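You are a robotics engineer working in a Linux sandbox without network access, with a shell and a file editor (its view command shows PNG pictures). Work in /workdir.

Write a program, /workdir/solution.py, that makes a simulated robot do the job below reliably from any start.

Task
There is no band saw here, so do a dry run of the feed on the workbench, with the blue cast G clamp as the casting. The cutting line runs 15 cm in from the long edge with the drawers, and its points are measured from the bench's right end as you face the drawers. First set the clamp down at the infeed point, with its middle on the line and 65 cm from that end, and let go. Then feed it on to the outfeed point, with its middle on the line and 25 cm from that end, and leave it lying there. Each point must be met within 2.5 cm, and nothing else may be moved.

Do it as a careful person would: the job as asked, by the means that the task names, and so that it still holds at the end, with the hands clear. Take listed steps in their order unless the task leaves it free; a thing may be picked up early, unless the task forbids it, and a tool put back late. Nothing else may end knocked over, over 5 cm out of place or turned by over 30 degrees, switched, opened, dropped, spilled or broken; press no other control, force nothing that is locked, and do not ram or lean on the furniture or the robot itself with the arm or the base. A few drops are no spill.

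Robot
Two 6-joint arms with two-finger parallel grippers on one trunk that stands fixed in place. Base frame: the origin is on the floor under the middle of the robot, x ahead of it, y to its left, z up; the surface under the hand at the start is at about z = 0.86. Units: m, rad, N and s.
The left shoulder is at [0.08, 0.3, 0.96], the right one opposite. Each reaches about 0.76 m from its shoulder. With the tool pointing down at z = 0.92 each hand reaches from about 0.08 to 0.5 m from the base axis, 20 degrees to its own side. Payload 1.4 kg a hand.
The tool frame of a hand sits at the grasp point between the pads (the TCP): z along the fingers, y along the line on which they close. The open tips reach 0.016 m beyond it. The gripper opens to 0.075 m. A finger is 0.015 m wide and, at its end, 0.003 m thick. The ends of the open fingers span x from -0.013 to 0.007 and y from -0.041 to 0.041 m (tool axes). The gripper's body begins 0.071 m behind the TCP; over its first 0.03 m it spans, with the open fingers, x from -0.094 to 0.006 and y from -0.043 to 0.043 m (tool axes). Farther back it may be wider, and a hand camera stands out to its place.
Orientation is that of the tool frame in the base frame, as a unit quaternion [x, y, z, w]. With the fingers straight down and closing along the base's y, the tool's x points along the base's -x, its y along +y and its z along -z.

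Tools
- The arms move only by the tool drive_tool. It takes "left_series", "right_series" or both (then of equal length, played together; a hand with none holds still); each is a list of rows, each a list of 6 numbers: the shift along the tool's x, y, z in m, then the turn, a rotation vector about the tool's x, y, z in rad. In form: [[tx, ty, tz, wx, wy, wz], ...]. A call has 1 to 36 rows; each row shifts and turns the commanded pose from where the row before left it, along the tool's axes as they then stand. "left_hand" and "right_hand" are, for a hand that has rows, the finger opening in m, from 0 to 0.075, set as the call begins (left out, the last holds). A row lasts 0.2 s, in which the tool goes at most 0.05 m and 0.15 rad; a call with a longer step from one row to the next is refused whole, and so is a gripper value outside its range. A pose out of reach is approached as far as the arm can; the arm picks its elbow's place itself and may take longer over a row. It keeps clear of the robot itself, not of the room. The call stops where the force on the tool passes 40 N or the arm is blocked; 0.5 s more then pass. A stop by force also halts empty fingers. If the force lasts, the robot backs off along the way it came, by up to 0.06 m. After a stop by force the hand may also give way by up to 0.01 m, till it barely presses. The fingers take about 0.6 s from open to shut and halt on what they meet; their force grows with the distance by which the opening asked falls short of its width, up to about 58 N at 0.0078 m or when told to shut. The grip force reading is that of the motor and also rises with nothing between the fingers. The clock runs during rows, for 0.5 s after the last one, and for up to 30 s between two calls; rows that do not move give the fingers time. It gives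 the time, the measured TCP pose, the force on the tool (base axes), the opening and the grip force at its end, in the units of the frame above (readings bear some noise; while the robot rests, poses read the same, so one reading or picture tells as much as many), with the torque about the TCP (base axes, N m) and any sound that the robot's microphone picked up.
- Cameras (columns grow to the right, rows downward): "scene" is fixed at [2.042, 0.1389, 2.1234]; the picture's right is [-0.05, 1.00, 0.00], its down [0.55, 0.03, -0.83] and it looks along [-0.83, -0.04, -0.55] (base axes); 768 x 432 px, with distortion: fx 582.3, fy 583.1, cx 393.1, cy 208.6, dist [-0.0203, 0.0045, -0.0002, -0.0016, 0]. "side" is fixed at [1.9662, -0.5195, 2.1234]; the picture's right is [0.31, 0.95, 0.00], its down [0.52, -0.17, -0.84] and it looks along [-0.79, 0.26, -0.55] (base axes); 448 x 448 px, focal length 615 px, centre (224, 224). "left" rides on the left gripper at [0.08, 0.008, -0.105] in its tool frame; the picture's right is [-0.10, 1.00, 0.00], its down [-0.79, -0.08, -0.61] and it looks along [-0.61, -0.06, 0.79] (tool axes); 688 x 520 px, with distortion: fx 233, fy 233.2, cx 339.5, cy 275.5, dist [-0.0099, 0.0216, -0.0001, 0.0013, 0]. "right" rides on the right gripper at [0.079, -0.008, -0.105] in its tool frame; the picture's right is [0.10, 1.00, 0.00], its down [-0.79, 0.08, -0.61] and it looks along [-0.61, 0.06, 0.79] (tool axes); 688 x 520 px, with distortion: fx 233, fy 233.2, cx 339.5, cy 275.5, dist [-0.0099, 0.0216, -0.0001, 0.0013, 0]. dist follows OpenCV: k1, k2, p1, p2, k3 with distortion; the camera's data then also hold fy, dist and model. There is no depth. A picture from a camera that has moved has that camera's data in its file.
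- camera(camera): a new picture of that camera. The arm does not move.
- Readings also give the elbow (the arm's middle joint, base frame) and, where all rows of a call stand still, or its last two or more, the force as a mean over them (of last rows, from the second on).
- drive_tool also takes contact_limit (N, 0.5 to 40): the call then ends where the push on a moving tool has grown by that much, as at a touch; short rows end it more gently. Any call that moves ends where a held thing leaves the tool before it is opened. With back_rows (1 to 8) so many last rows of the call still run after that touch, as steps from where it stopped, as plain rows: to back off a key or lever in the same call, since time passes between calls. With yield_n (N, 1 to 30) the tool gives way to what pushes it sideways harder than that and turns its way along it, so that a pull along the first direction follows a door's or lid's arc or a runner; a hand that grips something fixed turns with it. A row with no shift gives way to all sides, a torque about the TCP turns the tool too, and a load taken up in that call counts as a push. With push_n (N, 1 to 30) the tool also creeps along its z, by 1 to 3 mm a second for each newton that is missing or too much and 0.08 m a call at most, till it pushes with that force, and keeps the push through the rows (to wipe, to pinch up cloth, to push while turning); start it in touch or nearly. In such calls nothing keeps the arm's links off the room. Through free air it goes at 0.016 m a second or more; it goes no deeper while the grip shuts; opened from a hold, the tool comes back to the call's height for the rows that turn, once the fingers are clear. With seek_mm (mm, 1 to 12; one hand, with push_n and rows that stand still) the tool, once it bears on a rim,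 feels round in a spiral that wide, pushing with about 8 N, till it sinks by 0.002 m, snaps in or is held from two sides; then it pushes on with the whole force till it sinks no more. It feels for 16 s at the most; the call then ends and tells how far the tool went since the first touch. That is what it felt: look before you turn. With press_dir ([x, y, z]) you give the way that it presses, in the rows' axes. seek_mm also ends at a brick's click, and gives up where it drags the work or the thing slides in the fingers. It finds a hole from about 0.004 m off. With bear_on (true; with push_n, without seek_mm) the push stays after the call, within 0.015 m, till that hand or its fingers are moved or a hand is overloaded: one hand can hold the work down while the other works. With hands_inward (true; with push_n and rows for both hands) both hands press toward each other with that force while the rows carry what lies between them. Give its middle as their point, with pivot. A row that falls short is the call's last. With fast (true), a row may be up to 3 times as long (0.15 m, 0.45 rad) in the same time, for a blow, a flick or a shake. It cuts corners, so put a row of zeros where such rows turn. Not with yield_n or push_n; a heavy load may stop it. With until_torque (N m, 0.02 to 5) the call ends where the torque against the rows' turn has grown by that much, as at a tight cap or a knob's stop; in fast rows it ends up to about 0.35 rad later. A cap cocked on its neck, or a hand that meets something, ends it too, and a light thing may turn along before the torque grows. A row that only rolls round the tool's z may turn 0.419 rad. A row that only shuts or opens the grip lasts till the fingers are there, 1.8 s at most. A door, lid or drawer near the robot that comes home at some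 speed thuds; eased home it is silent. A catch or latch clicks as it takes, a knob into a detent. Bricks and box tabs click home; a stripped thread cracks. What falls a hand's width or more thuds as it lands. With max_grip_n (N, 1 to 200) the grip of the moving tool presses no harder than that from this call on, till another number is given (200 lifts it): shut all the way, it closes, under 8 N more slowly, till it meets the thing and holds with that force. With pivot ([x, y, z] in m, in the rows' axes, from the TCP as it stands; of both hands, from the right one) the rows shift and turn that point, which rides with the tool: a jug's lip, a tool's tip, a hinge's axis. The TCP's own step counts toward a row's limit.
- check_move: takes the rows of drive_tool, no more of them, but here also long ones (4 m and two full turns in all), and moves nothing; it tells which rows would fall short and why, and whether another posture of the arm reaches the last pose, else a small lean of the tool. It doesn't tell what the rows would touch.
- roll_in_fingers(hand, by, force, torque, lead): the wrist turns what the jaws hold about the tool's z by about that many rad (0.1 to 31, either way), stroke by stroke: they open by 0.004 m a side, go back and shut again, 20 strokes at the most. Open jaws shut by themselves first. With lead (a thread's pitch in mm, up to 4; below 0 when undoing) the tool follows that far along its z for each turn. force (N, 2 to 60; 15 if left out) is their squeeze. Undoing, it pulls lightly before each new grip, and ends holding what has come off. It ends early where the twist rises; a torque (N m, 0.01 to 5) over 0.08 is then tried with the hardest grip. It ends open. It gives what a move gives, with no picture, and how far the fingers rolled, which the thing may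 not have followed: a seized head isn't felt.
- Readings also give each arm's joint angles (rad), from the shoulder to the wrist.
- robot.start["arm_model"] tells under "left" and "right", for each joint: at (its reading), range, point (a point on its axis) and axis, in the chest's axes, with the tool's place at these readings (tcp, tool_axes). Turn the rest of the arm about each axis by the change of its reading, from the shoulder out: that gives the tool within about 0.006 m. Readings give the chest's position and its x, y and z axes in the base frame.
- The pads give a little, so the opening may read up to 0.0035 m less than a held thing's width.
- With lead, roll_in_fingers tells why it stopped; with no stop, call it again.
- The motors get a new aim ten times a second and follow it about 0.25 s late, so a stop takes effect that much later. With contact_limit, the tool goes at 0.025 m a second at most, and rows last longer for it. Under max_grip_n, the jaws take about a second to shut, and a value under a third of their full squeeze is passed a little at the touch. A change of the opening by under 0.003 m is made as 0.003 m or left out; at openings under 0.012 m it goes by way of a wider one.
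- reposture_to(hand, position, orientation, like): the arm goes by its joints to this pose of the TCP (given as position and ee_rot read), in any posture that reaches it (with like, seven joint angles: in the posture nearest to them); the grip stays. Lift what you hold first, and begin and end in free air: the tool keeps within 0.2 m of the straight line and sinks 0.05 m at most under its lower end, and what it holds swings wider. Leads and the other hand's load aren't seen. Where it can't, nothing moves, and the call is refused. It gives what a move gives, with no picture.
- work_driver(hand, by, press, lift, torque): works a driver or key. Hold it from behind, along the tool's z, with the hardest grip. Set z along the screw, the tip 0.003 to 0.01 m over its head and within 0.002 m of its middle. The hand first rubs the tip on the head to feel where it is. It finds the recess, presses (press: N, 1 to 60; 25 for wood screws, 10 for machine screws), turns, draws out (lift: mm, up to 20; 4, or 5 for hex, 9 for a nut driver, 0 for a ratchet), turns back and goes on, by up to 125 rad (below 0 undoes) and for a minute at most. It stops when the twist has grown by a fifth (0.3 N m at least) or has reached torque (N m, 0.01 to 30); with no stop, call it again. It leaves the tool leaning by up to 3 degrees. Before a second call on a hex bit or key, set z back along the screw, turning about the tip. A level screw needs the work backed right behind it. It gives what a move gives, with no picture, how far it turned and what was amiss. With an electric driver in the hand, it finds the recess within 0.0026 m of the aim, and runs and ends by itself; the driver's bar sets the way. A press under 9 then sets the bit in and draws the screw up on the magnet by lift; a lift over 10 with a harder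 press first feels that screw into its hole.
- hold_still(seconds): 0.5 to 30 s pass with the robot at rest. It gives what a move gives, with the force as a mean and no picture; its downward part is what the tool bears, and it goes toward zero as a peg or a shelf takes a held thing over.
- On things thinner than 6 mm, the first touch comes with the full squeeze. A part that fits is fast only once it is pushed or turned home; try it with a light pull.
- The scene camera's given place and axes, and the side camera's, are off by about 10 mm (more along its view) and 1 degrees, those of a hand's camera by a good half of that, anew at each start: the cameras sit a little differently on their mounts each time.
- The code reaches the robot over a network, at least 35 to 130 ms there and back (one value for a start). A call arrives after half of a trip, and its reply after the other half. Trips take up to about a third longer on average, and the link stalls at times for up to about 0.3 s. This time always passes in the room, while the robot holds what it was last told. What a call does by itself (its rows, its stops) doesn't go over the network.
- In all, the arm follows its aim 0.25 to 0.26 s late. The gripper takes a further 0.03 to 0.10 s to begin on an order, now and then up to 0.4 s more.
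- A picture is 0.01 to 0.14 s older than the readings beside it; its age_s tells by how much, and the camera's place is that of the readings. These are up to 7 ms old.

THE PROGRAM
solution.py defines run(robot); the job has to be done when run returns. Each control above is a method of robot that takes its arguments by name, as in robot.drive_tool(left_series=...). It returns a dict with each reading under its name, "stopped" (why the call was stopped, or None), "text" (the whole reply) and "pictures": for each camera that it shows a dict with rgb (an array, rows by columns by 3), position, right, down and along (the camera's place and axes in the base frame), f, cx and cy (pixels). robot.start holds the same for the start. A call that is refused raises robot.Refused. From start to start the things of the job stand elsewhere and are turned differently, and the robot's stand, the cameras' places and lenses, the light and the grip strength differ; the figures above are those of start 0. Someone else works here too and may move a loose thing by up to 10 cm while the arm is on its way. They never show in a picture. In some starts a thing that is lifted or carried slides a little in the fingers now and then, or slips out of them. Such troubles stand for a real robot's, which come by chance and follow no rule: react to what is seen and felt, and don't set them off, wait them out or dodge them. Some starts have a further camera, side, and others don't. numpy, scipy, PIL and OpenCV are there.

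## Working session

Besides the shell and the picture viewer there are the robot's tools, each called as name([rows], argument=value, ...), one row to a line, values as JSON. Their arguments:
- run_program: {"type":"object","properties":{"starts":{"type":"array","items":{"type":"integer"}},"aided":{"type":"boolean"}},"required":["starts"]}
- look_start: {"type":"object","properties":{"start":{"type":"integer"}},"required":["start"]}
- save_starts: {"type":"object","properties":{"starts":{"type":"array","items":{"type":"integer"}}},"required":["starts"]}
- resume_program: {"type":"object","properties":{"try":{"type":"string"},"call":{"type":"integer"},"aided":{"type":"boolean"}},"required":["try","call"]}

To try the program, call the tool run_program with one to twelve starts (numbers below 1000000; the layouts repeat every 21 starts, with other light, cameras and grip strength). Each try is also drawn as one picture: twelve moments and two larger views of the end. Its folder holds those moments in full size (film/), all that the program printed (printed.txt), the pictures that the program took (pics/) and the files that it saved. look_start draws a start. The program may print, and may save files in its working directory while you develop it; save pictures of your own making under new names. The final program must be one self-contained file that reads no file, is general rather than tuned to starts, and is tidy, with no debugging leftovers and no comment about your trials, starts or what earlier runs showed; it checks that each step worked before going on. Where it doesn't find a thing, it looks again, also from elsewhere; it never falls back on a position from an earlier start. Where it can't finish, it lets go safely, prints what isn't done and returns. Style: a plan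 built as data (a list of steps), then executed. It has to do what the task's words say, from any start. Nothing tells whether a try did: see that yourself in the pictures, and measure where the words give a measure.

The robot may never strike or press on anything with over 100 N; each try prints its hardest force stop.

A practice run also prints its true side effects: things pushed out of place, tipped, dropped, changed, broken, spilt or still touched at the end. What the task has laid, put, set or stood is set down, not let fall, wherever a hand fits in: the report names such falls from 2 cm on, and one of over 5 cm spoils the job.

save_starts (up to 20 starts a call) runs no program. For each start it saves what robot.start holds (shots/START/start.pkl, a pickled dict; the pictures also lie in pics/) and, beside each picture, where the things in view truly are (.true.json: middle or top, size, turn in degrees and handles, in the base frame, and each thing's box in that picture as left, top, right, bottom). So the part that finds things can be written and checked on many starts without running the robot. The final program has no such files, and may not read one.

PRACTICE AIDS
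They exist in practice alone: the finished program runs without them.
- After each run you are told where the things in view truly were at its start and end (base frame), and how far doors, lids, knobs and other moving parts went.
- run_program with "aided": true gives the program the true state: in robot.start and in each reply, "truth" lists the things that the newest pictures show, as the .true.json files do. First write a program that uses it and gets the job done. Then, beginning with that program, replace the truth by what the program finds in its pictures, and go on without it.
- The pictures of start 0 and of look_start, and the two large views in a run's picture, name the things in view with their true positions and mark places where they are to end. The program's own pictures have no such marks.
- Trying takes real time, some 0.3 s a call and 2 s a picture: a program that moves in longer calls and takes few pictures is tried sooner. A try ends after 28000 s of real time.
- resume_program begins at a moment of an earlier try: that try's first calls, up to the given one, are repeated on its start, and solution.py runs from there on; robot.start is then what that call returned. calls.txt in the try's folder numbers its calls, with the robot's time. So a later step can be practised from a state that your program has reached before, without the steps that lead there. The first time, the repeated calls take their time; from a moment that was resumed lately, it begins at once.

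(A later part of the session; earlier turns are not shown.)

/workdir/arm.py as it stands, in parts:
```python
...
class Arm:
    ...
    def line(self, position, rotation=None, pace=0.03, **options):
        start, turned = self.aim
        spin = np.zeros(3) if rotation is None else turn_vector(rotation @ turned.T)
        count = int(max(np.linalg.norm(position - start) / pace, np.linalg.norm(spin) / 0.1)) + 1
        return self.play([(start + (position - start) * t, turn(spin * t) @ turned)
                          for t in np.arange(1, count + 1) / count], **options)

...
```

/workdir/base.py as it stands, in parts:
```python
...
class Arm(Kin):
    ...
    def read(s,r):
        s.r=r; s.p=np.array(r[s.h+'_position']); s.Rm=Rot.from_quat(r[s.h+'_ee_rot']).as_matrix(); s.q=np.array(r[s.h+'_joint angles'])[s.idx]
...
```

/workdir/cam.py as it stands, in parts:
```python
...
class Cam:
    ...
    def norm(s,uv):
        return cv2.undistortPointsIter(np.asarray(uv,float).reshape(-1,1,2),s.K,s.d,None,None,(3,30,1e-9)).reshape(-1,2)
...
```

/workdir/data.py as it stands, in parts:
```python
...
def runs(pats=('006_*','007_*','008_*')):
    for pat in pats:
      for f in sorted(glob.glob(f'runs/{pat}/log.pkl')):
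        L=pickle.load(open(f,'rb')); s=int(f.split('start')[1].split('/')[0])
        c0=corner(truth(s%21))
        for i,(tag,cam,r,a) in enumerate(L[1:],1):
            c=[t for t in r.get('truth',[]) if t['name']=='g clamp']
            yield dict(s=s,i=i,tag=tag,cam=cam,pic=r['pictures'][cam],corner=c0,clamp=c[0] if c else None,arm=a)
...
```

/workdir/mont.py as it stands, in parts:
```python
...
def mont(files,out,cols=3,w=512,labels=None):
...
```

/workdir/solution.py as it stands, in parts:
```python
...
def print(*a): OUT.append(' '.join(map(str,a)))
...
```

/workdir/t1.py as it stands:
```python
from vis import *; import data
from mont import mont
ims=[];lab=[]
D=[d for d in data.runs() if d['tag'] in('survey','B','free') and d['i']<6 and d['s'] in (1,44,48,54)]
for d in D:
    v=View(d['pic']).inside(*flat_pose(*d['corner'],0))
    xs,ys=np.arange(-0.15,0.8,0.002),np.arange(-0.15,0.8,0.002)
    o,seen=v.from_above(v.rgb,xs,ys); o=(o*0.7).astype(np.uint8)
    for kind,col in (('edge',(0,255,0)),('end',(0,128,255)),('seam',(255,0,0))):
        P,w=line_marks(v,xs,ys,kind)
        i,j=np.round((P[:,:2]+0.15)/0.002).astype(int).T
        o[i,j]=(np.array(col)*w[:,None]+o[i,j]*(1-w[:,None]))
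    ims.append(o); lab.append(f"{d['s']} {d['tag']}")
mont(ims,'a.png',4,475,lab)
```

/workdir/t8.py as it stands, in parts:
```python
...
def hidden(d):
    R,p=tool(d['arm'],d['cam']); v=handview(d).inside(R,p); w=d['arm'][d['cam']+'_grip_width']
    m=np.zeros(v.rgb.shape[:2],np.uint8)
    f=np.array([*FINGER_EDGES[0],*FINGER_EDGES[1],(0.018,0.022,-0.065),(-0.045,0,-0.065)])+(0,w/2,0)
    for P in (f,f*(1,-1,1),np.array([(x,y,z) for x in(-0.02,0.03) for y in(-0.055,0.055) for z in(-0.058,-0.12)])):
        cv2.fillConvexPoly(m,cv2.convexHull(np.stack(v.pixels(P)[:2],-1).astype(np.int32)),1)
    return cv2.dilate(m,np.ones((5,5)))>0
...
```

View /workdir/a.png

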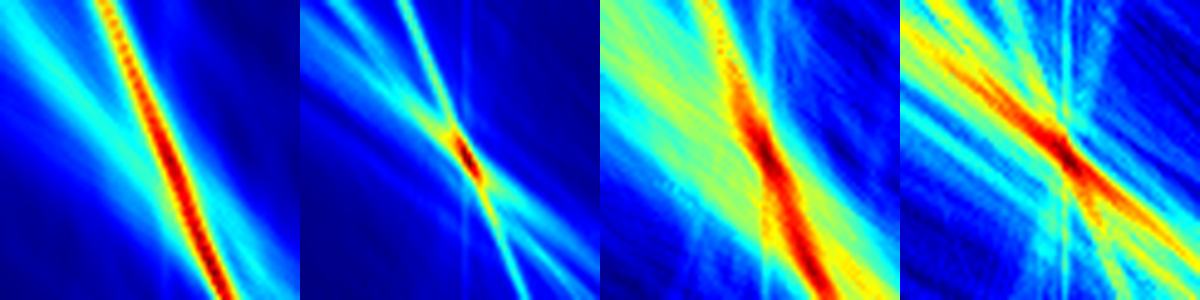

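```bash
cd /workdir; mkdir -p old; mv base.py cam.py kin.py posesearch.py ps2.py t1.py m*.png l.txt b.png old/; cat > prog.py <<'EOF'
"""Dry run of a band saw feed on the workbench, with the blue G clamp as the casting.

The bench frame has its origin at the top's right corner on the drawers' side; x runs in from
that edge and y along it. A raised hand camera sees the edges, the plank seams and the clamp
in one picture, which places the clamp on the bench whatever the arm's readings are off by.
The hand then finds the clamp again from close by, takes it by its screw and moves it by the
distance that is missing. Units are m and rad, and degrees for the hand's attitudes.
"""
import copy
import itertools

import cv2
import numpy as np
from scipy import ndimage
from scipy.optimize import least_squares
from scipy.spatial.transform import Rotation

INFEED, OUTFEED = np.array([0.15, 0.65]), np.array([0.15, 0.25])
TOLERANCE, CLOSE_ENOUGH = 0.025, 0.012
LIFT = 0.045  # As told to the arm, which sags by nearly half of it under the clamp.

PLAN = [
    ("raise the hands", "prepare", {}),
    ("set the clamp down at the infeed point and let go", "bring", {"goal": INFEED, "lift": LIFT}),
    ("feed the clamp on to the outfeed point", "bring", {"goal": OUTFEED, "lift": 0.0, "start": INFEED}),
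    ("take the hands clear", "withdraw", {}),
]

TOP, PLANK, PLANKS = 0.86, 0.154, 5
OPEN, HALF_OPEN, ON_SCREW = 0.042, 0.022, (0.006, 0.014)
HOVER = 0.06
ATTEMPTS = 10

# The clamp's frame has its origin in its middle; x points to its back and y to the tommy bar.
LYING = 0.0135
SCREW = np.array([-0.022, 0.005, 0.0])

# Hand, position in the bench frame and attitude from which the bench is looked over.
VIEWPOINTS = [
    ("left", (0.04, 0.46, 0.24), (-148, 32, -2)),
    ("right", (0.02, 0.30, 0.22), (138, 39, -15)),
    ("left", (0.015, 0.40, 0.20), (-157, 37, 0)),
    ("right", (0.08, 0.17, 0.21), (90, 22, -25)),
]
PARKING = {"left": ((0.28, 0.48, 1.0), (-20, 10, 5)), "right": ((0.28, -0.52, 1.0), (20, 10, -5))}

# The outer and inner edge of a finger as its camera sees them, from the pad's face, in the tool frame.
FINGER_EDGES = ([(0.003, 0.005, 0.017), (0.0056, 0.0055, 0.002), (0.0076, 0.007, -0.014), (0.0126, 0.013, -0.042)],
                [(-0.003, 0, 0.016), (-0.014, 0, 0.004), (-0.024, 0, -0.014), (-0.034, 0, -0.032)])
FINGER_ROOT = [(0.018, 0.022, -0.065), (-0.045, 0, -0.065)]
GRIPPER_BODY = np.array(list(itertools.product((-0.03, 0.01), (-0.065, 0.065), (-0.066, -0.12))))


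class Trouble(Exception):
    """Something did not go as it should."""


# ---------------------------------------------------------------- geometry

def unit(vectors):
    return vectors / np.linalg.norm(vectors, axis=-1, keepdims=True)


def turn(vector):
    return cv2.Rodrigues(np.array(vector, float))[0]


def turn_vector(matrix):
    return Rotation.from_matrix(matrix).as_rotvec()


def about_z(angle):
    return turn([0, 0, angle])


def attitude(yaw, lean_x, lean_y):
    """A tool that points down, turned by yaw, with its tips leant towards x and y."""
    return turn(np.radians([lean_y, -lean_x, 0])) @ about_z(np.radians(yaw)) @ np.diag([-1.0, 1, -1])


class Pose:
    def __init__(self, position, rotation=np.eye(3)):
        self.position, self.rotation = np.array(position, float), rotation

    def __mul__(self, other):
        return Pose(self.position + self.rotation @ other.position, self.rotation @ other.rotation)

    def inverse(self):
        return Pose(-self.position @ self.rotation, self.rotation.T)

    def moved(self, shift, spin=(0, 0, 0)):
        return Pose(self.position + shift, turn(spin) @ self.rotation)

    def raised(self, height):
        return self.moved((0, 0, height))

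    def way_to(self, other):
        """The shift and the spin that lead to another pose."""
        return other.position - self.position, turn_vector(other.rotation @ self.rotation.T)

    def yaw(self):
        return np.arctan2(-self.rotation[0, 1], self.rotation[1, 1])

    def distance(self, point):
        """How far this is from a point, seen from above."""
        return np.linalg.norm(self.position[:2] - point[:2])


class View:
    """A picture, the pose of its camera in some frame, and the pixels that the gripper hides."""

    def __init__(self, picture):
        self.rgb = picture["rgb"].astype(np.float32)
        self.hidden = np.zeros(self.rgb.shape[:2], np.uint8)
        axes = np.transpose([picture[key] for key in ("right", "down", "along")])
        self.camera = Pose(picture["position"], Rotation.from_matrix(axes).as_matrix())
        self.dist = np.array(picture.get("dist", np.zeros(5)), float)
        self.focus = picture["f"], picture.get("fy", picture["f"])
        self.centre = picture["cx"], picture["cy"]

    def taken_from(self, camera):
        view = copy.copy(self)
        view.camera = camera
        return view

    def inside(self, frame):
        """The same view, told in the frame that has this pose."""
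        return self.taken_from(frame.inverse() * self.camera)

    def pixels(self, points):
        x, y, z = np.moveaxis((points - self.camera.position) @ self.camera.rotation, -1, 0)
        x, y = (c / np.maximum(z, np.hypot(x, y) / 2.5 + 1e-9) for c in (x, y))
        k1, k2, p1, p2, k3 = self.dist
        r = x * x + y * y
        gain = 1 + r * (k1 + r * (k2 + r * k3))
        bent = x * gain + 2 * p1 * x * y + p2 * (r + 2 * x * x), y * gain + 2 * p2 * x * y + p1 * (r + 2 * y * y)
        return np.stack(bent, -1) * self.focus + self.centre

    def sample(self, image, points):
        """The values of an image where these points lie in it, or those at its border."""
        u, v = np.moveaxis(self.pixels(points), -1, 0)
        return ndimage.map_coordinates(image, [v, u], order=1, mode="nearest")

    def sees(self, points):
        free = np.pad(1.0 - self.hidden[2:-2, 2:-2], 2)
        return self.sample(free, points) > 0.99

    def hull(self, mask, points):
        """Fill in the outline of a convex body."""
        corners = np.round(16 * self.pixels(points.reshape(-1, 3))).astype(np.int32)
        cv2.fillConvexPoly(mask, cv2.convexHull(corners), 1, shift=4)


def level_grid(xs, ys, z=0.0):
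    return np.stack(np.meshgrid(xs, ys, [z], indexing="ij"), -1)[:, :, 0]


# ---------------------------------------------------------------- seeing the gripper

def mount_error(view, opening):
    """How far a hand's camera sits from its given place, by the outline of the open fingers (tool frame)."""
    red, green, blue = cv2.split(np.log(cv2.GaussianBlur(view.rgb, (0, 0), 0.7) + 10))
    points, outward = [], []
    for side in (-1, 1):
        for edge, way in zip(FINGER_EDGES, (side, -side)):
            for ends in zip(edge, edge[1:]):
                points += list((np.linspace(*ends, 5, endpoint=False) + (0, opening / 2, 0)) * (1, side, 1))
                outward += [(0, 0.0008 * way, 0)] * 5
    best = np.zeros(3)
    for span in (np.linspace(-0.012, 0.012, 13), np.linspace(-0.002, 0.002, 9)):
        shifts = best + np.array(list(itertools.product(span, span, 1.7 * span))) @ view.camera.rotation.T
        outline = np.array(points) - shifts[:, None]
        warmer, lighter = (view.sample(image, outline + outward) - view.sample(image, outline - outward)
                           for image in (red - blue, green))
        contrast = np.tanh(warmer / 0.25) + np.tanh(np.maximum(lighter, -0.3 * lighter) / 0.4)
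        best = shifts[contrast.mean(1).argmax()]
    return best


def gripper_mask(view, opening):
    """The pixels that the gripper covers in a view that is told in the tool frame."""
    mask = np.zeros_like(view.hidden)
    finger = np.concatenate([*FINGER_EDGES, FINGER_ROOT]) + (0, opening / 2, 0)
    for part in (finger, finger * (1, -1, 1), GRIPPER_BODY):
        view.hull(mask, part)
    return cv2.dilate(mask, np.ones((5, 5)))


# ---------------------------------------------------------------- seeing the bench

def line_marks(view, length):
    """Weighted rays to where a 'seam', an 'edge' along the bench or an 'end' across it shows."""
    cell = 0.002
    grid = level_grid(np.arange(-0.2, PLANK * PLANKS + 0.03, cell), np.arange(-0.2, length, cell))
    above = np.stack([view.sample(channel, grid) for channel in cv2.split(np.log(view.rgb + 10))], -1)
    seen = ndimage.minimum_filter(view.sees(grid), 9, mode="constant")
    marks = {}
    for kind, axis in (("seam", 0), ("edge", 0), ("end", 1)):
        image = ndimage.gaussian_filter(above, (4, 0.7, 0) if axis else (0.7, 4, 0))
        if kind == "seam":
            level = -image.mean(2)
            strength = (level - np.maximum(np.roll(level, 3, axis), np.roll(level, -3, axis))) / 0.12
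        else:
            level, step = (np.linalg.norm(np.roll(image, n, axis) - np.roll(image, -n, axis), axis=2) for n in (1, 4))
            strength = np.minimum(level, step) / 0.4
        before, after = np.roll(level, 1, axis), np.roll(level, -1, axis)
        found = seen & (level > before) & (level >= after) & (strength > 0.25)
        points = grid[found]
        points[:, axis] += 0.5 * cell * (before - after)[found] / (before + after - 2 * level)[found]
        marks[kind] = unit(points - view.camera.position), np.minimum(strength[found], 1)
    return marks


def line_profile(marks, spin, step):
    """How much the marks crowd at each angle from the vertical, seen along the bench."""
    rays = marks[0] @ turn(spin).T
    bins = ((np.arctan2(rays[:, 0], -rays[:, 2]) + np.pi) / step).astype(int)
    counts = np.bincount(bins, marks[1], int(2 * np.pi / step) + 2).astype(float)
    return np.maximum(ndimage.gaussian_filter1d(counts, 1) - ndimage.uniform_filter1d(counts, 15), 0)


def plank_direction(marks, reach, pixel):
    """The turn of the camera that lines the seams and the long edges up with the y axis."""
    lengthwise = [np.concatenate(pair) for pair in zip(marks["seam"], marks["edge"])]

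    def sharpness(spin, step):
        profile = line_profile(lengthwise, spin, step)
        return np.sqrt(np.sort(profile[profile == ndimage.maximum_filter1d(profile, 15)])[-5:]).sum()

    best = np.zeros(3)
    for offsets, step in ((np.linspace(-reach, reach, 41), pixel), (np.linspace(-reach, reach, 17) / 8, pixel / 2)):
        best = max((best + (a, 0, b) for a in offsets for b in offsets), key=lambda spin: sharpness(spin, step))
    return best


def register(view, tool, doubt):
    """Where a tool truly is, by the bench's edges and seams in its camera's view, or None.

    The view and the tool's pose as read are told in the bench frame as far as that is known.
    """
    marks, pixel = line_marks(view, 0.9), 1 / view.focus[0]
    lever = view.camera.position - tool.position
    spin = plank_direction(marks, 3 * doubt[3], pixel)

    def camera(change):
        return tool.position + change[:3] + turn(change[3:]) @ lever

    def on_top(change, rays):
        place, rays = camera(change), rays @ turn(change[3:]).T
        return place - rays * place[2] / np.minimum(rays[:, 2:], -0.01)

    def misses(change, rays, point, direction):
        return rays @ turn(change[3:]).T @ unit(np.cross(point - camera(change), direction)) / pixel

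    # Across the bench, the edges and seams form a comb.
    comb = [("seam" if 0 < k < PLANKS else "edge", k * PLANK) for k in range(PLANKS + 1)]
    pitch, dx, dz = np.meshgrid(np.arange(-3, 3, 0.04) * doubt[4], np.arange(-3 * doubt[0], 3 * doubt[0], 0.001),
                                np.linspace(-2, 2, 5) * doubt[2], indexing="ij")
    x, _, z = turn(spin) @ lever
    x, z = tool.position[0] + x + pitch * z + dx, tool.position[2] + z - pitch * x + dz
    score = -0.15 * ((pitch / doubt[4])**2 + (dx / doubt[0])**2 + (dz / doubt[2])**2)
    for kind, offset in comb:
        profile = np.sqrt(ndimage.maximum_filter1d(line_profile(marks[kind], spin, pixel / 2), 3))
        score += profile[((np.arctan2(offset - x, z) + pitch + np.pi) / (pixel / 2)).astype(int)]
    best = np.unravel_index(score.argmax(), score.shape)
    change = np.r_[dx[best], 0, dz[best], turn_vector(turn([0, pitch[best], 0]) @ turn(spin))]

    # Along it, the end is the strongest line across the first planks.
    rays, weights = marks["end"]
    x, y, _ = on_top(change, rays).T
    weights = weights * ((x > 0) & (x < 3 * PLANK))
    slopes, places = np.arange(-0.06, 0.06, 0.004), np.arange(-1, 1, 0.01) * (0.02 + 3 * doubt[1])
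    along = (np.abs(y - slope * (x - PLANK) - places[:, None]) < 0.003 for slope in slopes)
    votes, place, on_end = max(((near @ weights, place, near) for rows in along for place, near in zip(places, rows)),
                               key=lambda line: line[0])
    change[1] -= place
    end = rays[on_end], weights[on_end], ((0, 0, 0), (1, 0, 0))

    for gate in (2.5, 1.5, 1.2):
        lines = [end]
        for kind, offset in comb:
            (rays, weights), line = marks[kind], ((offset, 0, 0), (0, 1, 0))
            near = (np.abs(misses(change, rays, *line)) < gate) & (on_top(change, rays)[:, 1] > 0)
            lines.append((rays[near], weights[near], line))
        change = least_squares(lambda c: np.concatenate([c / doubt] + [0.35 * w * misses(c, r, *l) for r, w, l in lines]),
                               change, x_scale=0.01).x
    DBG['n']=[int(w.sum()) for _,w,_ in lines]; DBG['score']=score[best]; DBG['second']=score[np.abs(dx-dx[best])>0.04].max(initial=0); DBG['groups']=[on_top(change,g[0]) for g in lines]; DBG['change']=change #DBG
    if min(weights.sum() for _, weights, _ in lines[:4]) < 40 or np.abs(change / doubt).max() > 4:
        return None
    return tool.moved(change[:3], change[3:])


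# ---------------------------------------------------------------- seeing the clamp

def clamp_parts():
    """The blue parts of the clamp as rows of cross sections: the ribbed bow, the boss and the anvil."""
    bend = np.linspace(0, np.pi / 2, 7)
    arc = np.c_[np.sin(bend), np.cos(bend)]
    normals = np.r_[[arc[0]] * 5, arc, [arc[-1]] * 9, arc[::-1] * (1, -1), [-arc[0]] * 5]
    near, far = (0.0105, 0.0095), (0.0105, -0.058)
    path = 0.028 * normals + np.r_[np.linspace((SCREW[0], near[1]), near, 6), [near] * 5, np.linspace(near, far, 11),
                                   [far] * 5, np.linspace(far, (-0.0195, far[1]), 6)]
    section = [*itertools.product((-0.011, 0.011), (-0.0045, 0.0045)), (0, -0.013), (0, 0.013)]
    parts = [np.array([[(*(point + out * normal), up) for out, up in section] for point, normal in zip(path, normals)])]
    for radius, ends in ((0.0125, (0.027, 0.0495)), (0.0113, (-0.083, -0.073))):
        parts.append(np.array([[(SCREW[0] + radius * np.cos(t), y, radius * np.sin(t)) for t in np.arange(16) * np.pi / 8]
                               for y in np.linspace(*ends, 3)]))
    return parts


CLAMP_PARTS = clamp_parts()
CLAMP_POINTS = np.concatenate([part.reshape(-1, 3) for part in CLAMP_PARTS])


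def silhouette(view):
    """The clamp's blue parts in a view that is told in the clamp's frame."""
    mask = np.zeros_like(view.hidden)
    for part in CLAMP_PARTS:
        for pair in zip(part, part[1:]):
            view.hull(mask, np.array(pair))
    return mask


def depth_in(mask):
    return cv2.distanceTransform(mask.astype(np.uint8), cv2.DIST_L2, 5)


def paint(view, near):
    """+1 where a view shows blue paint, -1 where it shows wood, else 0. The wood near a point sets the white."""
    red, _, blue = cv2.split(cv2.GaussianBlur(view.rgb, (0, 0), 0.8))
    span = np.linspace(-0.15, 0.15, 40)
    grid = level_grid(span, span) + near
    ratios = view.sample((blue + 5) / (red + 5), grid)[view.sees(grid)]
    if ratios.size:
        blue *= 0.66 / np.percentile(ratios, 25)
    tint = (blue - red) / (blue + red + 40)
    return ((tint > 0.2).astype(np.float32) - (tint < -0.05)) * (1 - view.hidden)


def search_clamp(view, colours, plane, reach):
    """The rough pose of the clamp, if its middle lies in a plane and within reach of its origin."""
    cell, half = 0.003, 36
    grid = level_grid(*(np.arange(-r - half * cell, r + half * cell, cell) for r in reach))
    view = view.inside(plane)
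    above = view.sample(colours, grid) * view.sees(grid)
    overhead = View({"rgb": np.zeros((2 * half + 1, 2 * half + 1, 3)), "position": (0, 0, 3), "right": (0, 1, 0),
                     "down": (1, 0, 0), "along": (0, 0, -1), "f": 3 / cell, "cx": half, "cy": half})
    matches = []
    for yaw in np.radians(np.arange(-180, 180, 6)):
        shape = silhouette(overhead.inside(Pose((0, 0, 0), about_z(yaw))))
        halo = cv2.dilate(shape, np.ones((11, 11))) - cv2.dilate(shape, np.ones((3, 3)))
        pattern = (shape / shape.sum() - 0.5 * halo / halo.sum()).astype(np.float32)
        _, score, _, (j, i) = cv2.minMaxLoc(cv2.matchTemplate(above, pattern, cv2.TM_CCORR))
        matches.append((score, Pose(grid[i + half, j + half], about_z(yaw))))
    return plane * max(matches, key=lambda match: match[0])[1]


def fit_clamp(view, colours, guess, doubt):
    """Lay the clamp's outline on that of the paint. Returns the share of it that fits, and the pose."""
    field = cv2.GaussianBlur(depth_in(colours < 0) - depth_in(colours > 0), (0, 0), 1)

    def local(change):
        return view.inside(guess.moved(change[:3], change[3:]))

    def outline(view):
        return CLAMP_POINTS[view.sees(CLAMP_POINTS) & (view.sample(depth_in(silhouette(view)), CLAMP_POINTS) < 1.3)]

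    def misses(image, view, points):
        blur = 1 + 0.0007 * view.focus[0] / np.linalg.norm(points - view.camera.position, axis=1)
        return view.sample(image, points) / blur

    change = np.zeros(6)
    for _ in range(4):
        rim = outline(local(change))
        change = least_squares(lambda c: np.r_[c / doubt, 0.8 * np.arcsinh(misses(field, local(c), rim))],
                               change, x_scale=[0.001] * 3 + [0.01] * 3, max_nfev=15).x
    fitting = misses(depth_in(colours > 0) + depth_in(colours <= 0), local(change), rim) < 1.6
    DBG['rim']=rim; DBG['fitting']=fitting #DBG
    return fitting.sum() / max(len(rim), 60), guess.moved(change[:3], change[3:])


def find_clamp(view, guess, reach, doubt):
    """The clamp's pose in a view, or None. It is sought at the guess first, then round about."""
    colours = paint(view, guess.position)
    planes = (Pose(guess.position, turn(tilt * doubt[3] * view.camera.rotation[:, 0])) for tilt in (0, 1.5, -1.5))
    fits = []
    for start in itertools.chain([guess], (search_clamp(view, colours, plane, reach) for plane in planes)):
        fits.append(fit_clamp(view, colours, start, np.array(doubt)))
        if fits[-1][0] > 0.9:
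            break
    share, pose = max(fits, key=lambda fit: fit[0])
    DBG['shares']=[round(float(f[0]),2) for f in fits]; DBG['pose']=pose; DBG['colours']=colours #DBG
    return pose if share > 0.7 else None

DBG={} #DBG
EOF
cat > u1.py <<'EOF'
from prog import *; import data,sys,time,pickle,glob
from mont import mont
np.set_printoptions(suppress=True,linewidth=200)
def tool(a,c): return Pose(a[c+'_position'],Rotation.from_quat(a[c+'_ee_rot']).as_matrix())
MO={}
for f in glob.glob('runs/00[678]*/log.pkl'):
    st=pickle.load(open(f,'rb'))[0][2]; s=int(f.split('start')[1].split('/')[0])
    for c in('left','right'): MO[s,c]=mount_error(View(st['pictures'][c]).inside(tool(st,c)),st[c+'_grip_width'])
def handview(d):
    T=tool(d['arm'],d['cam']); v=View(d['pic']).inside(T); v.camera=v.camera.moved(MO[d['s'],d['cam']]); v.hidden=gripper_mask(v,d['arm'][d['cam']+'_grip_width'])
    return v.inside(T.inverse()),T
if __name__=='__main__':
  rng=np.random.default_rng(0)
  for d in data.runs():
    if d['tag'] not in sys.argv[1].split(','): continue
    t=time.time(); v,T=handview(d)
    B=Pose([0.355,-0.45,TOP]); v=v.inside(B); T=B.inverse()*T
    true=register(v,T,np.array([0.05,0.05,0.007,0.055,0.055,0.055])); ch=DBG['change']; t1=time.time()-t
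    s=f"{d['s']} {d['tag']} {((B.position-ch[:3]-np.r_[d['corner'],TOP])*1000).round(0)} {np.degrees(ch[3:]).round(1)} {DBG['n']} {DBG['score']:.1f} {DBG['second']:.1f}"
    if true and d['clamp'] and d['tag']!='survey':
        v=v.taken_from(true*T.inverse()*v.camera)
        c=find_clamp(v,Pose([0.2,0.45,LYING]),(0.25,0.45),(0.02,0.02,0.001,0.01,0.01,0.2))
        s+=f" {DBG['shares']} err {((DBG['pose'].position-d['clamp']['centre']+np.r_[d['corner'],TOP])*1000).round(0)} yaw {np.degrees(DBG['pose'].yaw())-d['clamp']['yaw']-90:.1f} b {DBG['pose'].position[1]:.2f}"
    print(s,'' if true else 'NONE',round(t1,1),round(time.time()-t-t1,1))
EOF
python3 u1.py C,D,E,survey
```

```text
1 survey [ 3. -2. -2.] [ 1.5 -3.1 -2.4] [215, 128, 68, 101, 26, 45, 246] 26.6 17.9  0.5 0.0
7 survey [ 1. -7. -9.] [-0.4 -1.9  2.9] [215, 146, 129, 104, 143, 119, 248] 33.2 22.9  0.5 0.0
42 survey [ 2. -6. -9.] [-0.7 -1.8  1.2] [212, 104, 105, 82, 120, 119, 196] 30.9 20.6  0.6 0.0
44 survey [-3.  3.  0.] [-1.7  3.3  1.2] [228, 103, 99, 167, 107, 177, 0] 26.7 23.1  0.5 0.0
47 survey [ 2. -4. -7.] [-0.2 -2.7  0.1] [213, 132, 83, 150, 36, 11, 195] 28.0 18.4  0.5 0.0
48 survey [-1.  1.  1.] [ 0.5  1.3 -0.3] [221, 180, 114, 217, 120, 111, 1] 30.2 25.6  0.5 0.0
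50 survey [ 1. -1.  2.] [0.3 1.7 0.5] [237, 100, 67, 156, 51, 95, 0] 24.6 21.0  0.5 0.0
52 survey [ 7. -5. -3.] [ 2.9 -3.3 -2.3] [223, 156, 119, 113, 76, 65, 212] 31.7 19.5  0.5 0.0
53 survey [-2. -2. -2.] [-0.5  3.3  3.6] [238, 128, 90, 198, 130, 152, 0] 30.2 26.0  0.5 0.0
54 survey [-3. -1.  4.] [-1.   3.   2.4] [232, 108, 82, 129, 71, 96, 0] 24.7 19.7  0.5 0.0
57 survey [-2.  4.  2.] [ 1.2  3.  -1.6] [245, 136, 99, 162, 73, 100, 0] 26.8 22.7  0.4 0.0
59 survey [ 5.  1. -1.] [ 1.4 -0.5 -1.9] [226, 89, 71, 130, 64, 86, 89] 24.4 18.4  0.4 0.0
63 survey [ 3. -8. -7.] [-1.3 -2.3  0.8] [221, 92, 87, 115, 92, 72, 223] 32.3 20.4  0.6 0.0
63 C [-6. -5. -0.] [ 4.4  0.1 -2. ] [201, 279, 379, 279, 160, 18, 0] 35.2 24.0 [0.92] err [-1.  4.  1.] yaw -0.2 b 0.49  0.6 0.0
63 D [-6. -4.  2.] [ 5.  -0.8 -1.9] [213, 308, 362, 282, 71, 0, 0] 31.6 19.2 [0.92] err [-1.  3.  0.] yaw -0.5 b 0.49  0.5 0.0
63 E [ 10. -10.  -4.] [ 0.4 -2.7  1. ] [158, 138, 380, 251, 148, 123, 103] 38.0 29.4 [0.82, 0.82, 0.82, 0.81] err [-0. -2.  0.] yaw -0.8 b 0.48  0.6 0.6
63 C [-6. -5.  0.] [ 4.4 -0.  -1.9] [207, 293, 405, 282, 158, 18, 0] 36.7 24.3 [0.0, 0.85, 0.83, 0.85] err [0. 5. 0.] yaw -1.4 b 0.65  0.6 0.5
63 D [-6. -4.  1.] [ 4.9 -0.9 -1.9] [213, 305, 381, 279, 67, 0, 0] 32.0 19.5 [0.0, 0.78, 0.72, 0.83] err [0. 4. 1.] yaw -1.3 b 0.65  0.5 0.6
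63 E [ 10. -11.  -4.] [ 0.3 -2.8  1. ] [155, 138, 369, 251, 141, 110, 95] 36.9 29.1 [0.01, 0.69, 0.71, 0.69] err [ 1. -0. -2.] yaw -0.0 b 0.64  0.6 0.5
63 C [-6. -5.  0.] [ 4.4 -0.  -1.9] [209, 306, 398, 282, 155, 16, 0] 37.3 24.0 [0.08, 0.76, 0.73, 0.74] err [1. 1. 0.] yaw -0.9 b 0.27  0.6 0.6
63 D [-6. -4.  1.] [ 4.9 -0.9 -2. ] [211, 307, 386, 277, 61, 0, 0] 32.5 19.8 [0.07, 0.76, 0.74, 0.77] err [-1.  2.  1.] yaw -0.3 b 0.27  0.5 0.6
63 E [ 10. -11.  -5.] [ 0.4 -2.7  1. ] [158, 140, 381, 250, 148, 119, 78] 38.2 28.7 [0.08, 0.91] err [-1. -1. -0.] yaw -0.1 b 0.27  0.7 0.2
64 survey [ 3. -2. -5.] [ 1.3 -2.6 -1.4] [206, 94, 65, 129, 68, 78, 205] 30.7 20.2  0.5 0.0
64 C [ 2.  1. -5.] [-1.  -0.2 -0.4] [166, 257, 378, 249, 166, 17, 0] 36.1 31.0 [0.61, 0.59, 0.61, 0.61] err [-1.  3. -0.] yaw -0.1 b 0.44  0.6 0.6
64 D [ 3.  2. -3.] [-0.8 -0.1 -0.4] [186, 275, 368, 250, 76, 0, 0] 31.2 26.8 [0.55, 0.55, 0.55, 0.55] err [-1.  2. -0.] yaw -0.2 b 0.44  0.4 0.5
64 E [ 6. -2. -0.] [ 2.4 -2.1 -0.9] [141, 133, 365, 246, 140, 186, 71] 40.1 33.3 [0.54, 0.54, 0.51, 0.55] err [-1. -2. -0.] yaw -0.0 b 0.44  0.5 0.6
64 C [ 2.  1. -5.] [-1.  -0.2 -0.4] [170, 255, 370, 246, 155, 18, 0] 36.0 30.8 [0.02, 0.59, 0.6, 0.59] err [-0.  3.  0.] yaw -0.6 b 0.65  0.5 0.5
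64 D [ 3.  2. -3.] [-0.8 -0.1 -0.4] [188, 274, 356, 249, 77, 0, 0] 31.5 27.0 [0.23, 0.53, 0.53, 0.51] err [-0.  3. -0.] yaw -0.4 b 0.65  0.5 0.6
64 E [ 6. -2.  1.] [ 2.3 -2.2 -1. ] [136, 123, 339, 244, 139, 185, 81] 38.1 32.3 [0.03, 0.52, 0.54, 0.46] err [-0. -4. -2.] yaw 0.3 b 0.65  0.5 0.5
64 C [ 2.  2. -5.] [-1.  -0.2 -0.5] [167, 260, 370, 248, 157, 18, 0] 35.4 30.4 [0.18, 0.54, 0.55, 0.51] err [ 0.  1. -2.] yaw -0.0 b 0.25  0.5 0.6
64 D [ 3.  3. -3.] [-0.8 -0.1 -0.4] [186, 275, 355, 247, 77, 0, 0] 32.4 27.4 [0.07, 0.57, 0.56, 0.56] err [-1.  2. -0.] yaw -0.2 b 0.25  0.5 0.6
64 E [ 6. -2.  1.] [ 2.3 -2.1 -0.9] [138, 128, 358, 247, 129, 190, 71] 37.3 32.2 [0.0, 0.53, 0.51, 0.59] err [ 0. -2. -1.] yaw 0.2 b 0.25  0.6 0.5
71 survey [-0.  0.  1.] [0.9 1.2 1.3] [228, 110, 64, 151, 84, 81, 0] 26.6 22.8  0.4 0.0
71 C [ 2. -6.  2.] [0.2 0.8 2. ] [171, 253, 384, 261, 121, 13, 0] 34.3 28.6 [0.33, 0.56, 0.57, 0.55] err [-1.  2. -0.] yaw 1.0 b 0.37  0.5 0.5
71 D [ 2. -6.  4.] [0.4 0.3 1.8] [187, 276, 382, 246, 65, 0, 0] 32.0 26.8 [0.08, 0.55, 0.57, 0.57] err [-1.  2. -0.] yaw 0.2 b 0.37  0.4 0.6
71 E [ 2. -1.  2.] [-0.5  1.6  1.4] [131, 135, 399, 256, 166, 111, 0] 37.9 34.2 [0.62, 0.62, 0.61, 0.67] err [-0.  1. -1.] yaw 0.2 b 0.37  0.5 0.5
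71 C [ 2. -6.  2.] [0.2 0.8 2. ] [172, 254, 367, 260, 165, 15, 0] 36.3 29.5 [0.0, 0.65, 0.63, 0.64] err [-0.  4.  0.] yaw -0.6 b 0.65  0.5 0.5
71 D [ 2. -6.  3.] [0.3 0.2 1.8] [187, 275, 368, 244, 60, 0, 0] 31.5 26.7 [0.08, 0.54, 0.52, 0.52] err [-0.  4. -0.] yaw -0.7 b 0.65  0.4 0.5
71 E [ 2. -2.  3.] [-0.5  1.6  1.5] [128, 137, 377, 254, 166, 114, 0] 38.1 33.9 [0.2, 0.67, 0.68, 0.65] err [-2.  3. -2.] yaw 2.6 b 0.65  0.6 0.5
71 C [ 2. -6.  2.] [0.2 0.8 2. ] [173, 257, 355, 265, 134, 17, 0] 35.8 29.7 [0.2, 0.75, 0.74, 0.74] err [-0.  3.  0.] yaw 0.1 b 0.26  0.5 0.5
71 D [ 1. -6.  3.] [0.3 0.4 1.8] [189, 278, 365, 250, 64, 0, 0] 31.6 26.9 [0.08, 0.63, 0.65, 0.6] err [-0.  2. -1.] yaw 0.2 b 0.26  0.4 0.5
71 E [ 1. -1.  3.] [-0.5  1.6  1.4] [130, 136, 401, 257, 173, 123, 0] 39.2 34.3 [0.0, 0.76, 0.74, 0.82] err [-1.  1. -1.] yaw 0.3 b 0.26  0.5 0.5
74 survey [-2. -1. -0.] [0.4 2.8 3.9] [232, 142, 92, 152, 121, 133, 0] 27.1 23.5  0.4 0.0
74 C [ -0. -20.   6.] [0.4 1.7 5.8] [176, 277, 386, 270, 178, 12, 0] 36.7 30.5 [0.27, 0.59, 0.56, 0.59] err [-1.  2.  0.] yaw 0.8 b 0.36  0.5 0.5
74 D [ -3. -20.   6.] [0.3 0.7 5.5] [186, 281, 390, 255, 89, 0, 0] 31.8 26.0 [0.11, 0.53, 0.52, 0.5] err [-1.  1. -1.] yaw 0.1 b 0.36  0.4 0.5
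74 E [ 1. -4.  1.] [-1.9  2.8  3.7] [132, 136, 437, 248, 113, 50, 0] 35.9 34.1 [0.1, 0.63, 0.6, 0.63] err [-1.  2. -0.] yaw -0.2 b 0.36  0.5 0.5
74 C [ -1. -20.   6.] [0.4 1.7 5.9] [175, 276, 369, 274, 180, 15, 0] 36.0 30.9 [0.04, 0.68, 0.67, 0.72] err [ 0.  3. -0.] yaw -0.7 b 0.65  0.5 0.5
74 D [ -3. -21.   6.] [0.3 0.7 5.4] [186, 279, 368, 247, 75, 0, 0] 31.8 26.1 [0.0, 0.56, 0.56, 0.58] err [-0.  3.  0.] yaw -0.6 b 0.65  0.4 0.5
74 E [ 1. -4.  1.] [-1.9  2.8  3.8] [134, 136, 397, 255, 116, 55, 0] 35.1 33.3 [0.17, 0.65, 0.65, 0.66] err [-2.  1.  2.] yaw 0.1 b 0.65  0.5 0.5
74 C [ -1. -21.   6.] [0.4 1.8 5.9] [176, 274, 360, 272, 158, 0, 0] 32.3 28.5 [0.19, 0.8, 0.8, 0.76] err [-0.  2.  0.] yaw 0.4 b 0.26  0.5 0.5
74 D [ -3. -21.   6.] [0.3 0.7 5.5] [187, 275, 367, 247, 70, 0, 0] 31.4 26.3 [0.13, 0.64, 0.66, 0.63] err [-0. -0. -2.] yaw 0.5 b 0.26  0.4 0.5
74 E [ 1. -4.  1.] [-1.9  2.8  3.8] [129, 138, 427, 250, 119, 54, 0] 35.8 32.1 [0.03, 0.83, 0.77, 0.85] err [-2.  1. -0.] yaw 0.8 b 0.26  0.5 0.5
81 survey [-1. -2. -1.] [-1.8  1.6  0.7] [203, 166, 115, 237, 181, 156, 232] 39.4 27.4  0.4 0.0
81 C [ 2. -4. -3.] [-0.  -0.4  1.6] [174, 258, 371, 244, 145, 16, 0] 34.1 22.7 [0.08, 0.66, 0.67, 0.67] err [-0.  1. -1.] yaw 0.1 b 0.29  0.4 0.5
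81 D [ 3. -4. -1.] [-0.1 -0.8  1.4] [186, 287, 368, 236, 64, 0, 0] 32.0 19.3 [0.24, 0.57, 0.57, 0.56] err [-1.  1. -1.] yaw -0.1 b 0.29  0.4 0.5
81 E [ 0. -1. -2.] [-2.9  0.3  0.7] [157, 176, 449, 269, 189, 155, 13] 42.1 29.6 [0.13, 0.66, 0.61, 0.71] err [-0.  2. -1.] yaw -0.0 b 0.29  0.5 0.5
81 C [ 1. -4. -3.] [-0.  -0.3  1.6] [177, 263, 363, 247, 146, 18, 0] 35.6 21.9 [0.0, 0.67, 0.63, 0.67] err [-0.  3.  0.] yaw -1.2 b 0.65  0.5 0.5
81 D [ 2. -4. -1.] [-0.1 -0.8  1.5] [187, 292, 355, 237, 64, 0, 0] 31.3 20.5 [0.01, 0.52, 0.5, 0.56] err [-0.  2. -0.] yaw -0.6 b 0.65  0.4 0.5
81 E [-0. -1. -2.] [-2.8  0.3  0.7] [155, 177, 424, 265, 188, 162, 16] 42.3 30.0 [0.37, 0.65, 0.63, 0.62] err [-0.  2.  0.] yaw -0.3 b 0.65  0.5 0.5
81 C [ 2. -5. -3.] [ 0.  -0.3  1.6] [177, 264, 353, 248, 152, 17, 0] 34.3 20.7 [0.1, 0.63, 0.63, 0.61] err [ 1.  0. -2.] yaw 0.0 b 0.26  0.4 0.5
81 D [ 2. -4. -1.] [-0.1 -0.7  1.5] [186, 290, 359, 233, 67, 0, 0] 31.5 19.3 [0.09, 0.61, 0.63, 0.6] err [ 0.  1. -1.] yaw -0.2 b 0.26  0.4 0.5
81 E [-0. -1. -2.] [-2.9  0.3  0.7] [153, 176, 444, 266, 186, 165, 13] 42.8 28.7 [0.09, 0.6, 0.56, 0.66] err [ 0.  1. -1.] yaw 0.1 b 0.26  0.5 0.5
```

```bash
cd /workdir; python3 - <<'EOF'
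s=open('prog.py').read()
s=s.replace('''    # Across the bench, the edges and seams form a comb.
    comb = [("seam" if 0 < k < PLANKS else "edge", k * PLANK) for k in range(PLANKS + 1)]''','''    # Across the bench, the edge and the seams form a comb; only the edge tells one plank from the next.
    comb = [("seam" if k else "edge", k * PLANK) for k in range(PLANKS)]''')
s=s.replace('''        profile = np.sqrt(ndimage.maximum_filter1d(line_profile(marks[kind], spin, pixel / 2), 3))
''','''        profile = np.sqrt(ndimage.maximum_filter1d(line_profile(marks[kind], spin, pixel / 2), 3)) * (1 if offset else 3)
''')
s=s.replace('''    fitting = misses(depth_in(colours > 0) + depth_in(colours <= 0), local(change), rim) < 1.6
''','''    fitting = np.abs(misses(field, local(change), rim)) < 1
    fitting &= misses(depth_in(colours <= 0), local(change), rim) < 2.5
''')
open('prog.py','w').write(s)
EOF
python3 u1.py C,D,E,survey > o.txt; python3 - <<'EOF'
import re
m=[];sh=[]
for l in open('/workdir/o.txt'):
    a=re.search(r'\] (\d+\.\d) (\d+\.\d) ',l); m.append(round(float(a[1])-float(a[2]),1))
    b=re.search(r'\d (\[[\d., ]+\]) err',l)
    if b: sh.append(max(eval(b[1])))
    if 'NONE' in l: print(l)
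print(sorted(m)[:12]); print(sorted(sh))
EOF
cat > u2.py <<'EOF'
from u1 import *
ims=[];lab=[];S=[];last={}
for d in data.runs():
    if d['tag'] not in sys.argv[1].split(',') or not d['clamp'] or d['cam'] not in('left','right'): continue
    t=time.time(); v,T=handview(d); c=np.array(d['clamp']['centre'])
    g=Pose(np.r_[T.position[:2]+[0.022,-0.005],TOP+LYING])
    p=find_clamp(v,g,(0.15,0.15),(0.02,0.02,0.008,0.06,0.06,0.2)); p=DBG['pose']
    e=np.degrees(turn_vector(p.rotation@about_z(np.radians(d['clamp']['yaw']+90)).T)); err=(p.position-c)*1000
    sh=max(DBG['shares']); S.append([sh,*err,*e])
    if sh<0.85 or np.abs(err).max()>14:
        print(d['s'],d['i'],d['cam'][0],d['tag'],err.round(0),e.round(1),DBG['shares'],len(DBG['rim']),'tilt',d['clamp']['tilt'],round(time.time()-t,1))
        o=(255*(v.rgb/255)**0.7).astype(np.uint8); cl=DBG['colours']; o[cl==0]=o[cl==0]//2+np.array([0,70,0],np.uint8); o=cv2.resize(o,None,fx=2,fy=2)
        for q,f in zip(v.inside(p).pixels(DBG['rim']),DBG['fitting']): cv2.circle(o,(int(q[0]*2+1),int(q[1]*2+1)),3,(255,255,0) if f else (255,0,0),-1)
        ims.append(o[:800,240:1140]);lab.append((d['s'],d['i'],d['tag'],sh))
S=np.array(S); print(len(S),np.percentile(S[:,0],[0,5,25,50]),S.mean(0).round(1),S.std(0).round(1))
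if ims: mont(ims[:15],'a.png',5,380,lab)
EOF
python3 u2.py hover,low,down,placed
```

```text
[3.5, 3.6, 4.4, 5.4, 6.2, 6.7, 6.8, 7.5, 7.7, 7.8, 7.9, 8.4]
[0.72, 0.73, 0.73, 0.75, 0.78, 0.78, 0.79, 0.8, 0.8, 0.81, 0.81, 0.82, 0.82, 0.83, 0.83, 0.83, 0.84, 0.85, 0.86, 0.86, 0.86, 0.86, 0.87, 0.87, 0.88, 0.88, 0.89, 0.89, 0.89, 0.89, 0.89, 0.89, 0.89, 0.9, 0.9, 0.91, 0.91, 0.91, 0.91, 0.91, 0.92, 0.93, 0.93, 0.94, 0.95]
42 6 l hover [ -4. -10.  -3.] [-1.2  2.1  3. ] [0.07, 0.78, 0.77, 0.76] 89 tilt 0 0.4
42 15 l placed [ 14.  -1. -17.] [ 4.9 -7.4 60.4] [0.07, 0.08, 0.27, 0.13] 17 tilt 0 0.4
44 7 l low [11. -2. -7.] [-1.5  3.4 -4.1] [0.03, 0.65, 0.63, 0.67] 72 tilt 0 0.4
44 8 l down [ 14.  -6. -10.] [-1.7  1.  -6.4] [0.0, 0.71, 0.65, 0.72] 68 tilt 0 0.4
44 13 l placed [-19. 234.   7.] [ 0.9  0.5 23.6] [0.0, 0.0, 0.0, 0.0] 15 tilt 0 0.4
50 13 l placed [-124.  253.   24.] [  4.8   1.  -43.2] [0.0, 0.0, 0.0, 0.0] 14 tilt 0 0.4
53 6 l hover [ 10. -14.  17.] [-0.1  0.2 -4.9] [0.25, 0.99] 80 tilt 0 0.2
53 7 l low [ 23. -29.   9.] [ -4.4   1.4 -18.4] [0.16, 0.55, 0.41, 0.78] 69 tilt 0 0.4
53 8 l down [ 23. -29.   6.] [ -3.9   0.9 -17.9] [0.23, 0.59, 0.55, 0.72] 69 tilt 0 0.4
53 13 l placed [-169.  187.   14.] [  3.4   3.6 -23.2] [0.0, 0.0, 0.0, 0.0] 24 tilt 0 0.4
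57 8 l down [ 3. -3. -2.] [-2.2  2.   3.2] [0.15, 0.8, 0.8, 0.4] 65 tilt 0 0.4
57 13 l placed [-29. 120.   8.] [  1.2   0.4 -12.9] [0.0, 0.0, 0.0, 0.0] 23 tilt 0 0.4
74 7 l hover [ 21. -29.   8.] [ -4.1   0.2 -14.2] [0.25, 0.59, 0.55, 0.79] 84 tilt 0 0.4
74 8 l low [ 25. -35.   8.] [ -4.7   1.  -20.1] [0.22, 0.53, 0.58, 0.77] 73 tilt 0 0.4
74 9 l down [ 35. -43.   3.] [ 3.7 -1.4 30. ] [0.23, 0.78, 0.67, 0.66] 61 tilt 0 0.4
74 22 l placed [  3. -19.   6.] [-2.6  2.  -7.1] [0.93] 57 tilt 0 0.0
81 9 r down [ 2. -0.  0.] [ 1.9  3.3 -1.1] [0.81, 0.81, 0.83, 0.81] 79 tilt 0 0.4
81 19 l low [ 0. -6. -2.] [-0.8  2.6 -1.8] [0.23, 0.73, 0.58, 0.77] 47 tilt 0 0.4
115 [0.    0.705 0.92  0.96 ] [ 0.9  0.1  2.8  0.6 -0.3  3.8 -1. ] [ 0.2 20.9 39.1  5.5  1.8  2.1  9.1]
```

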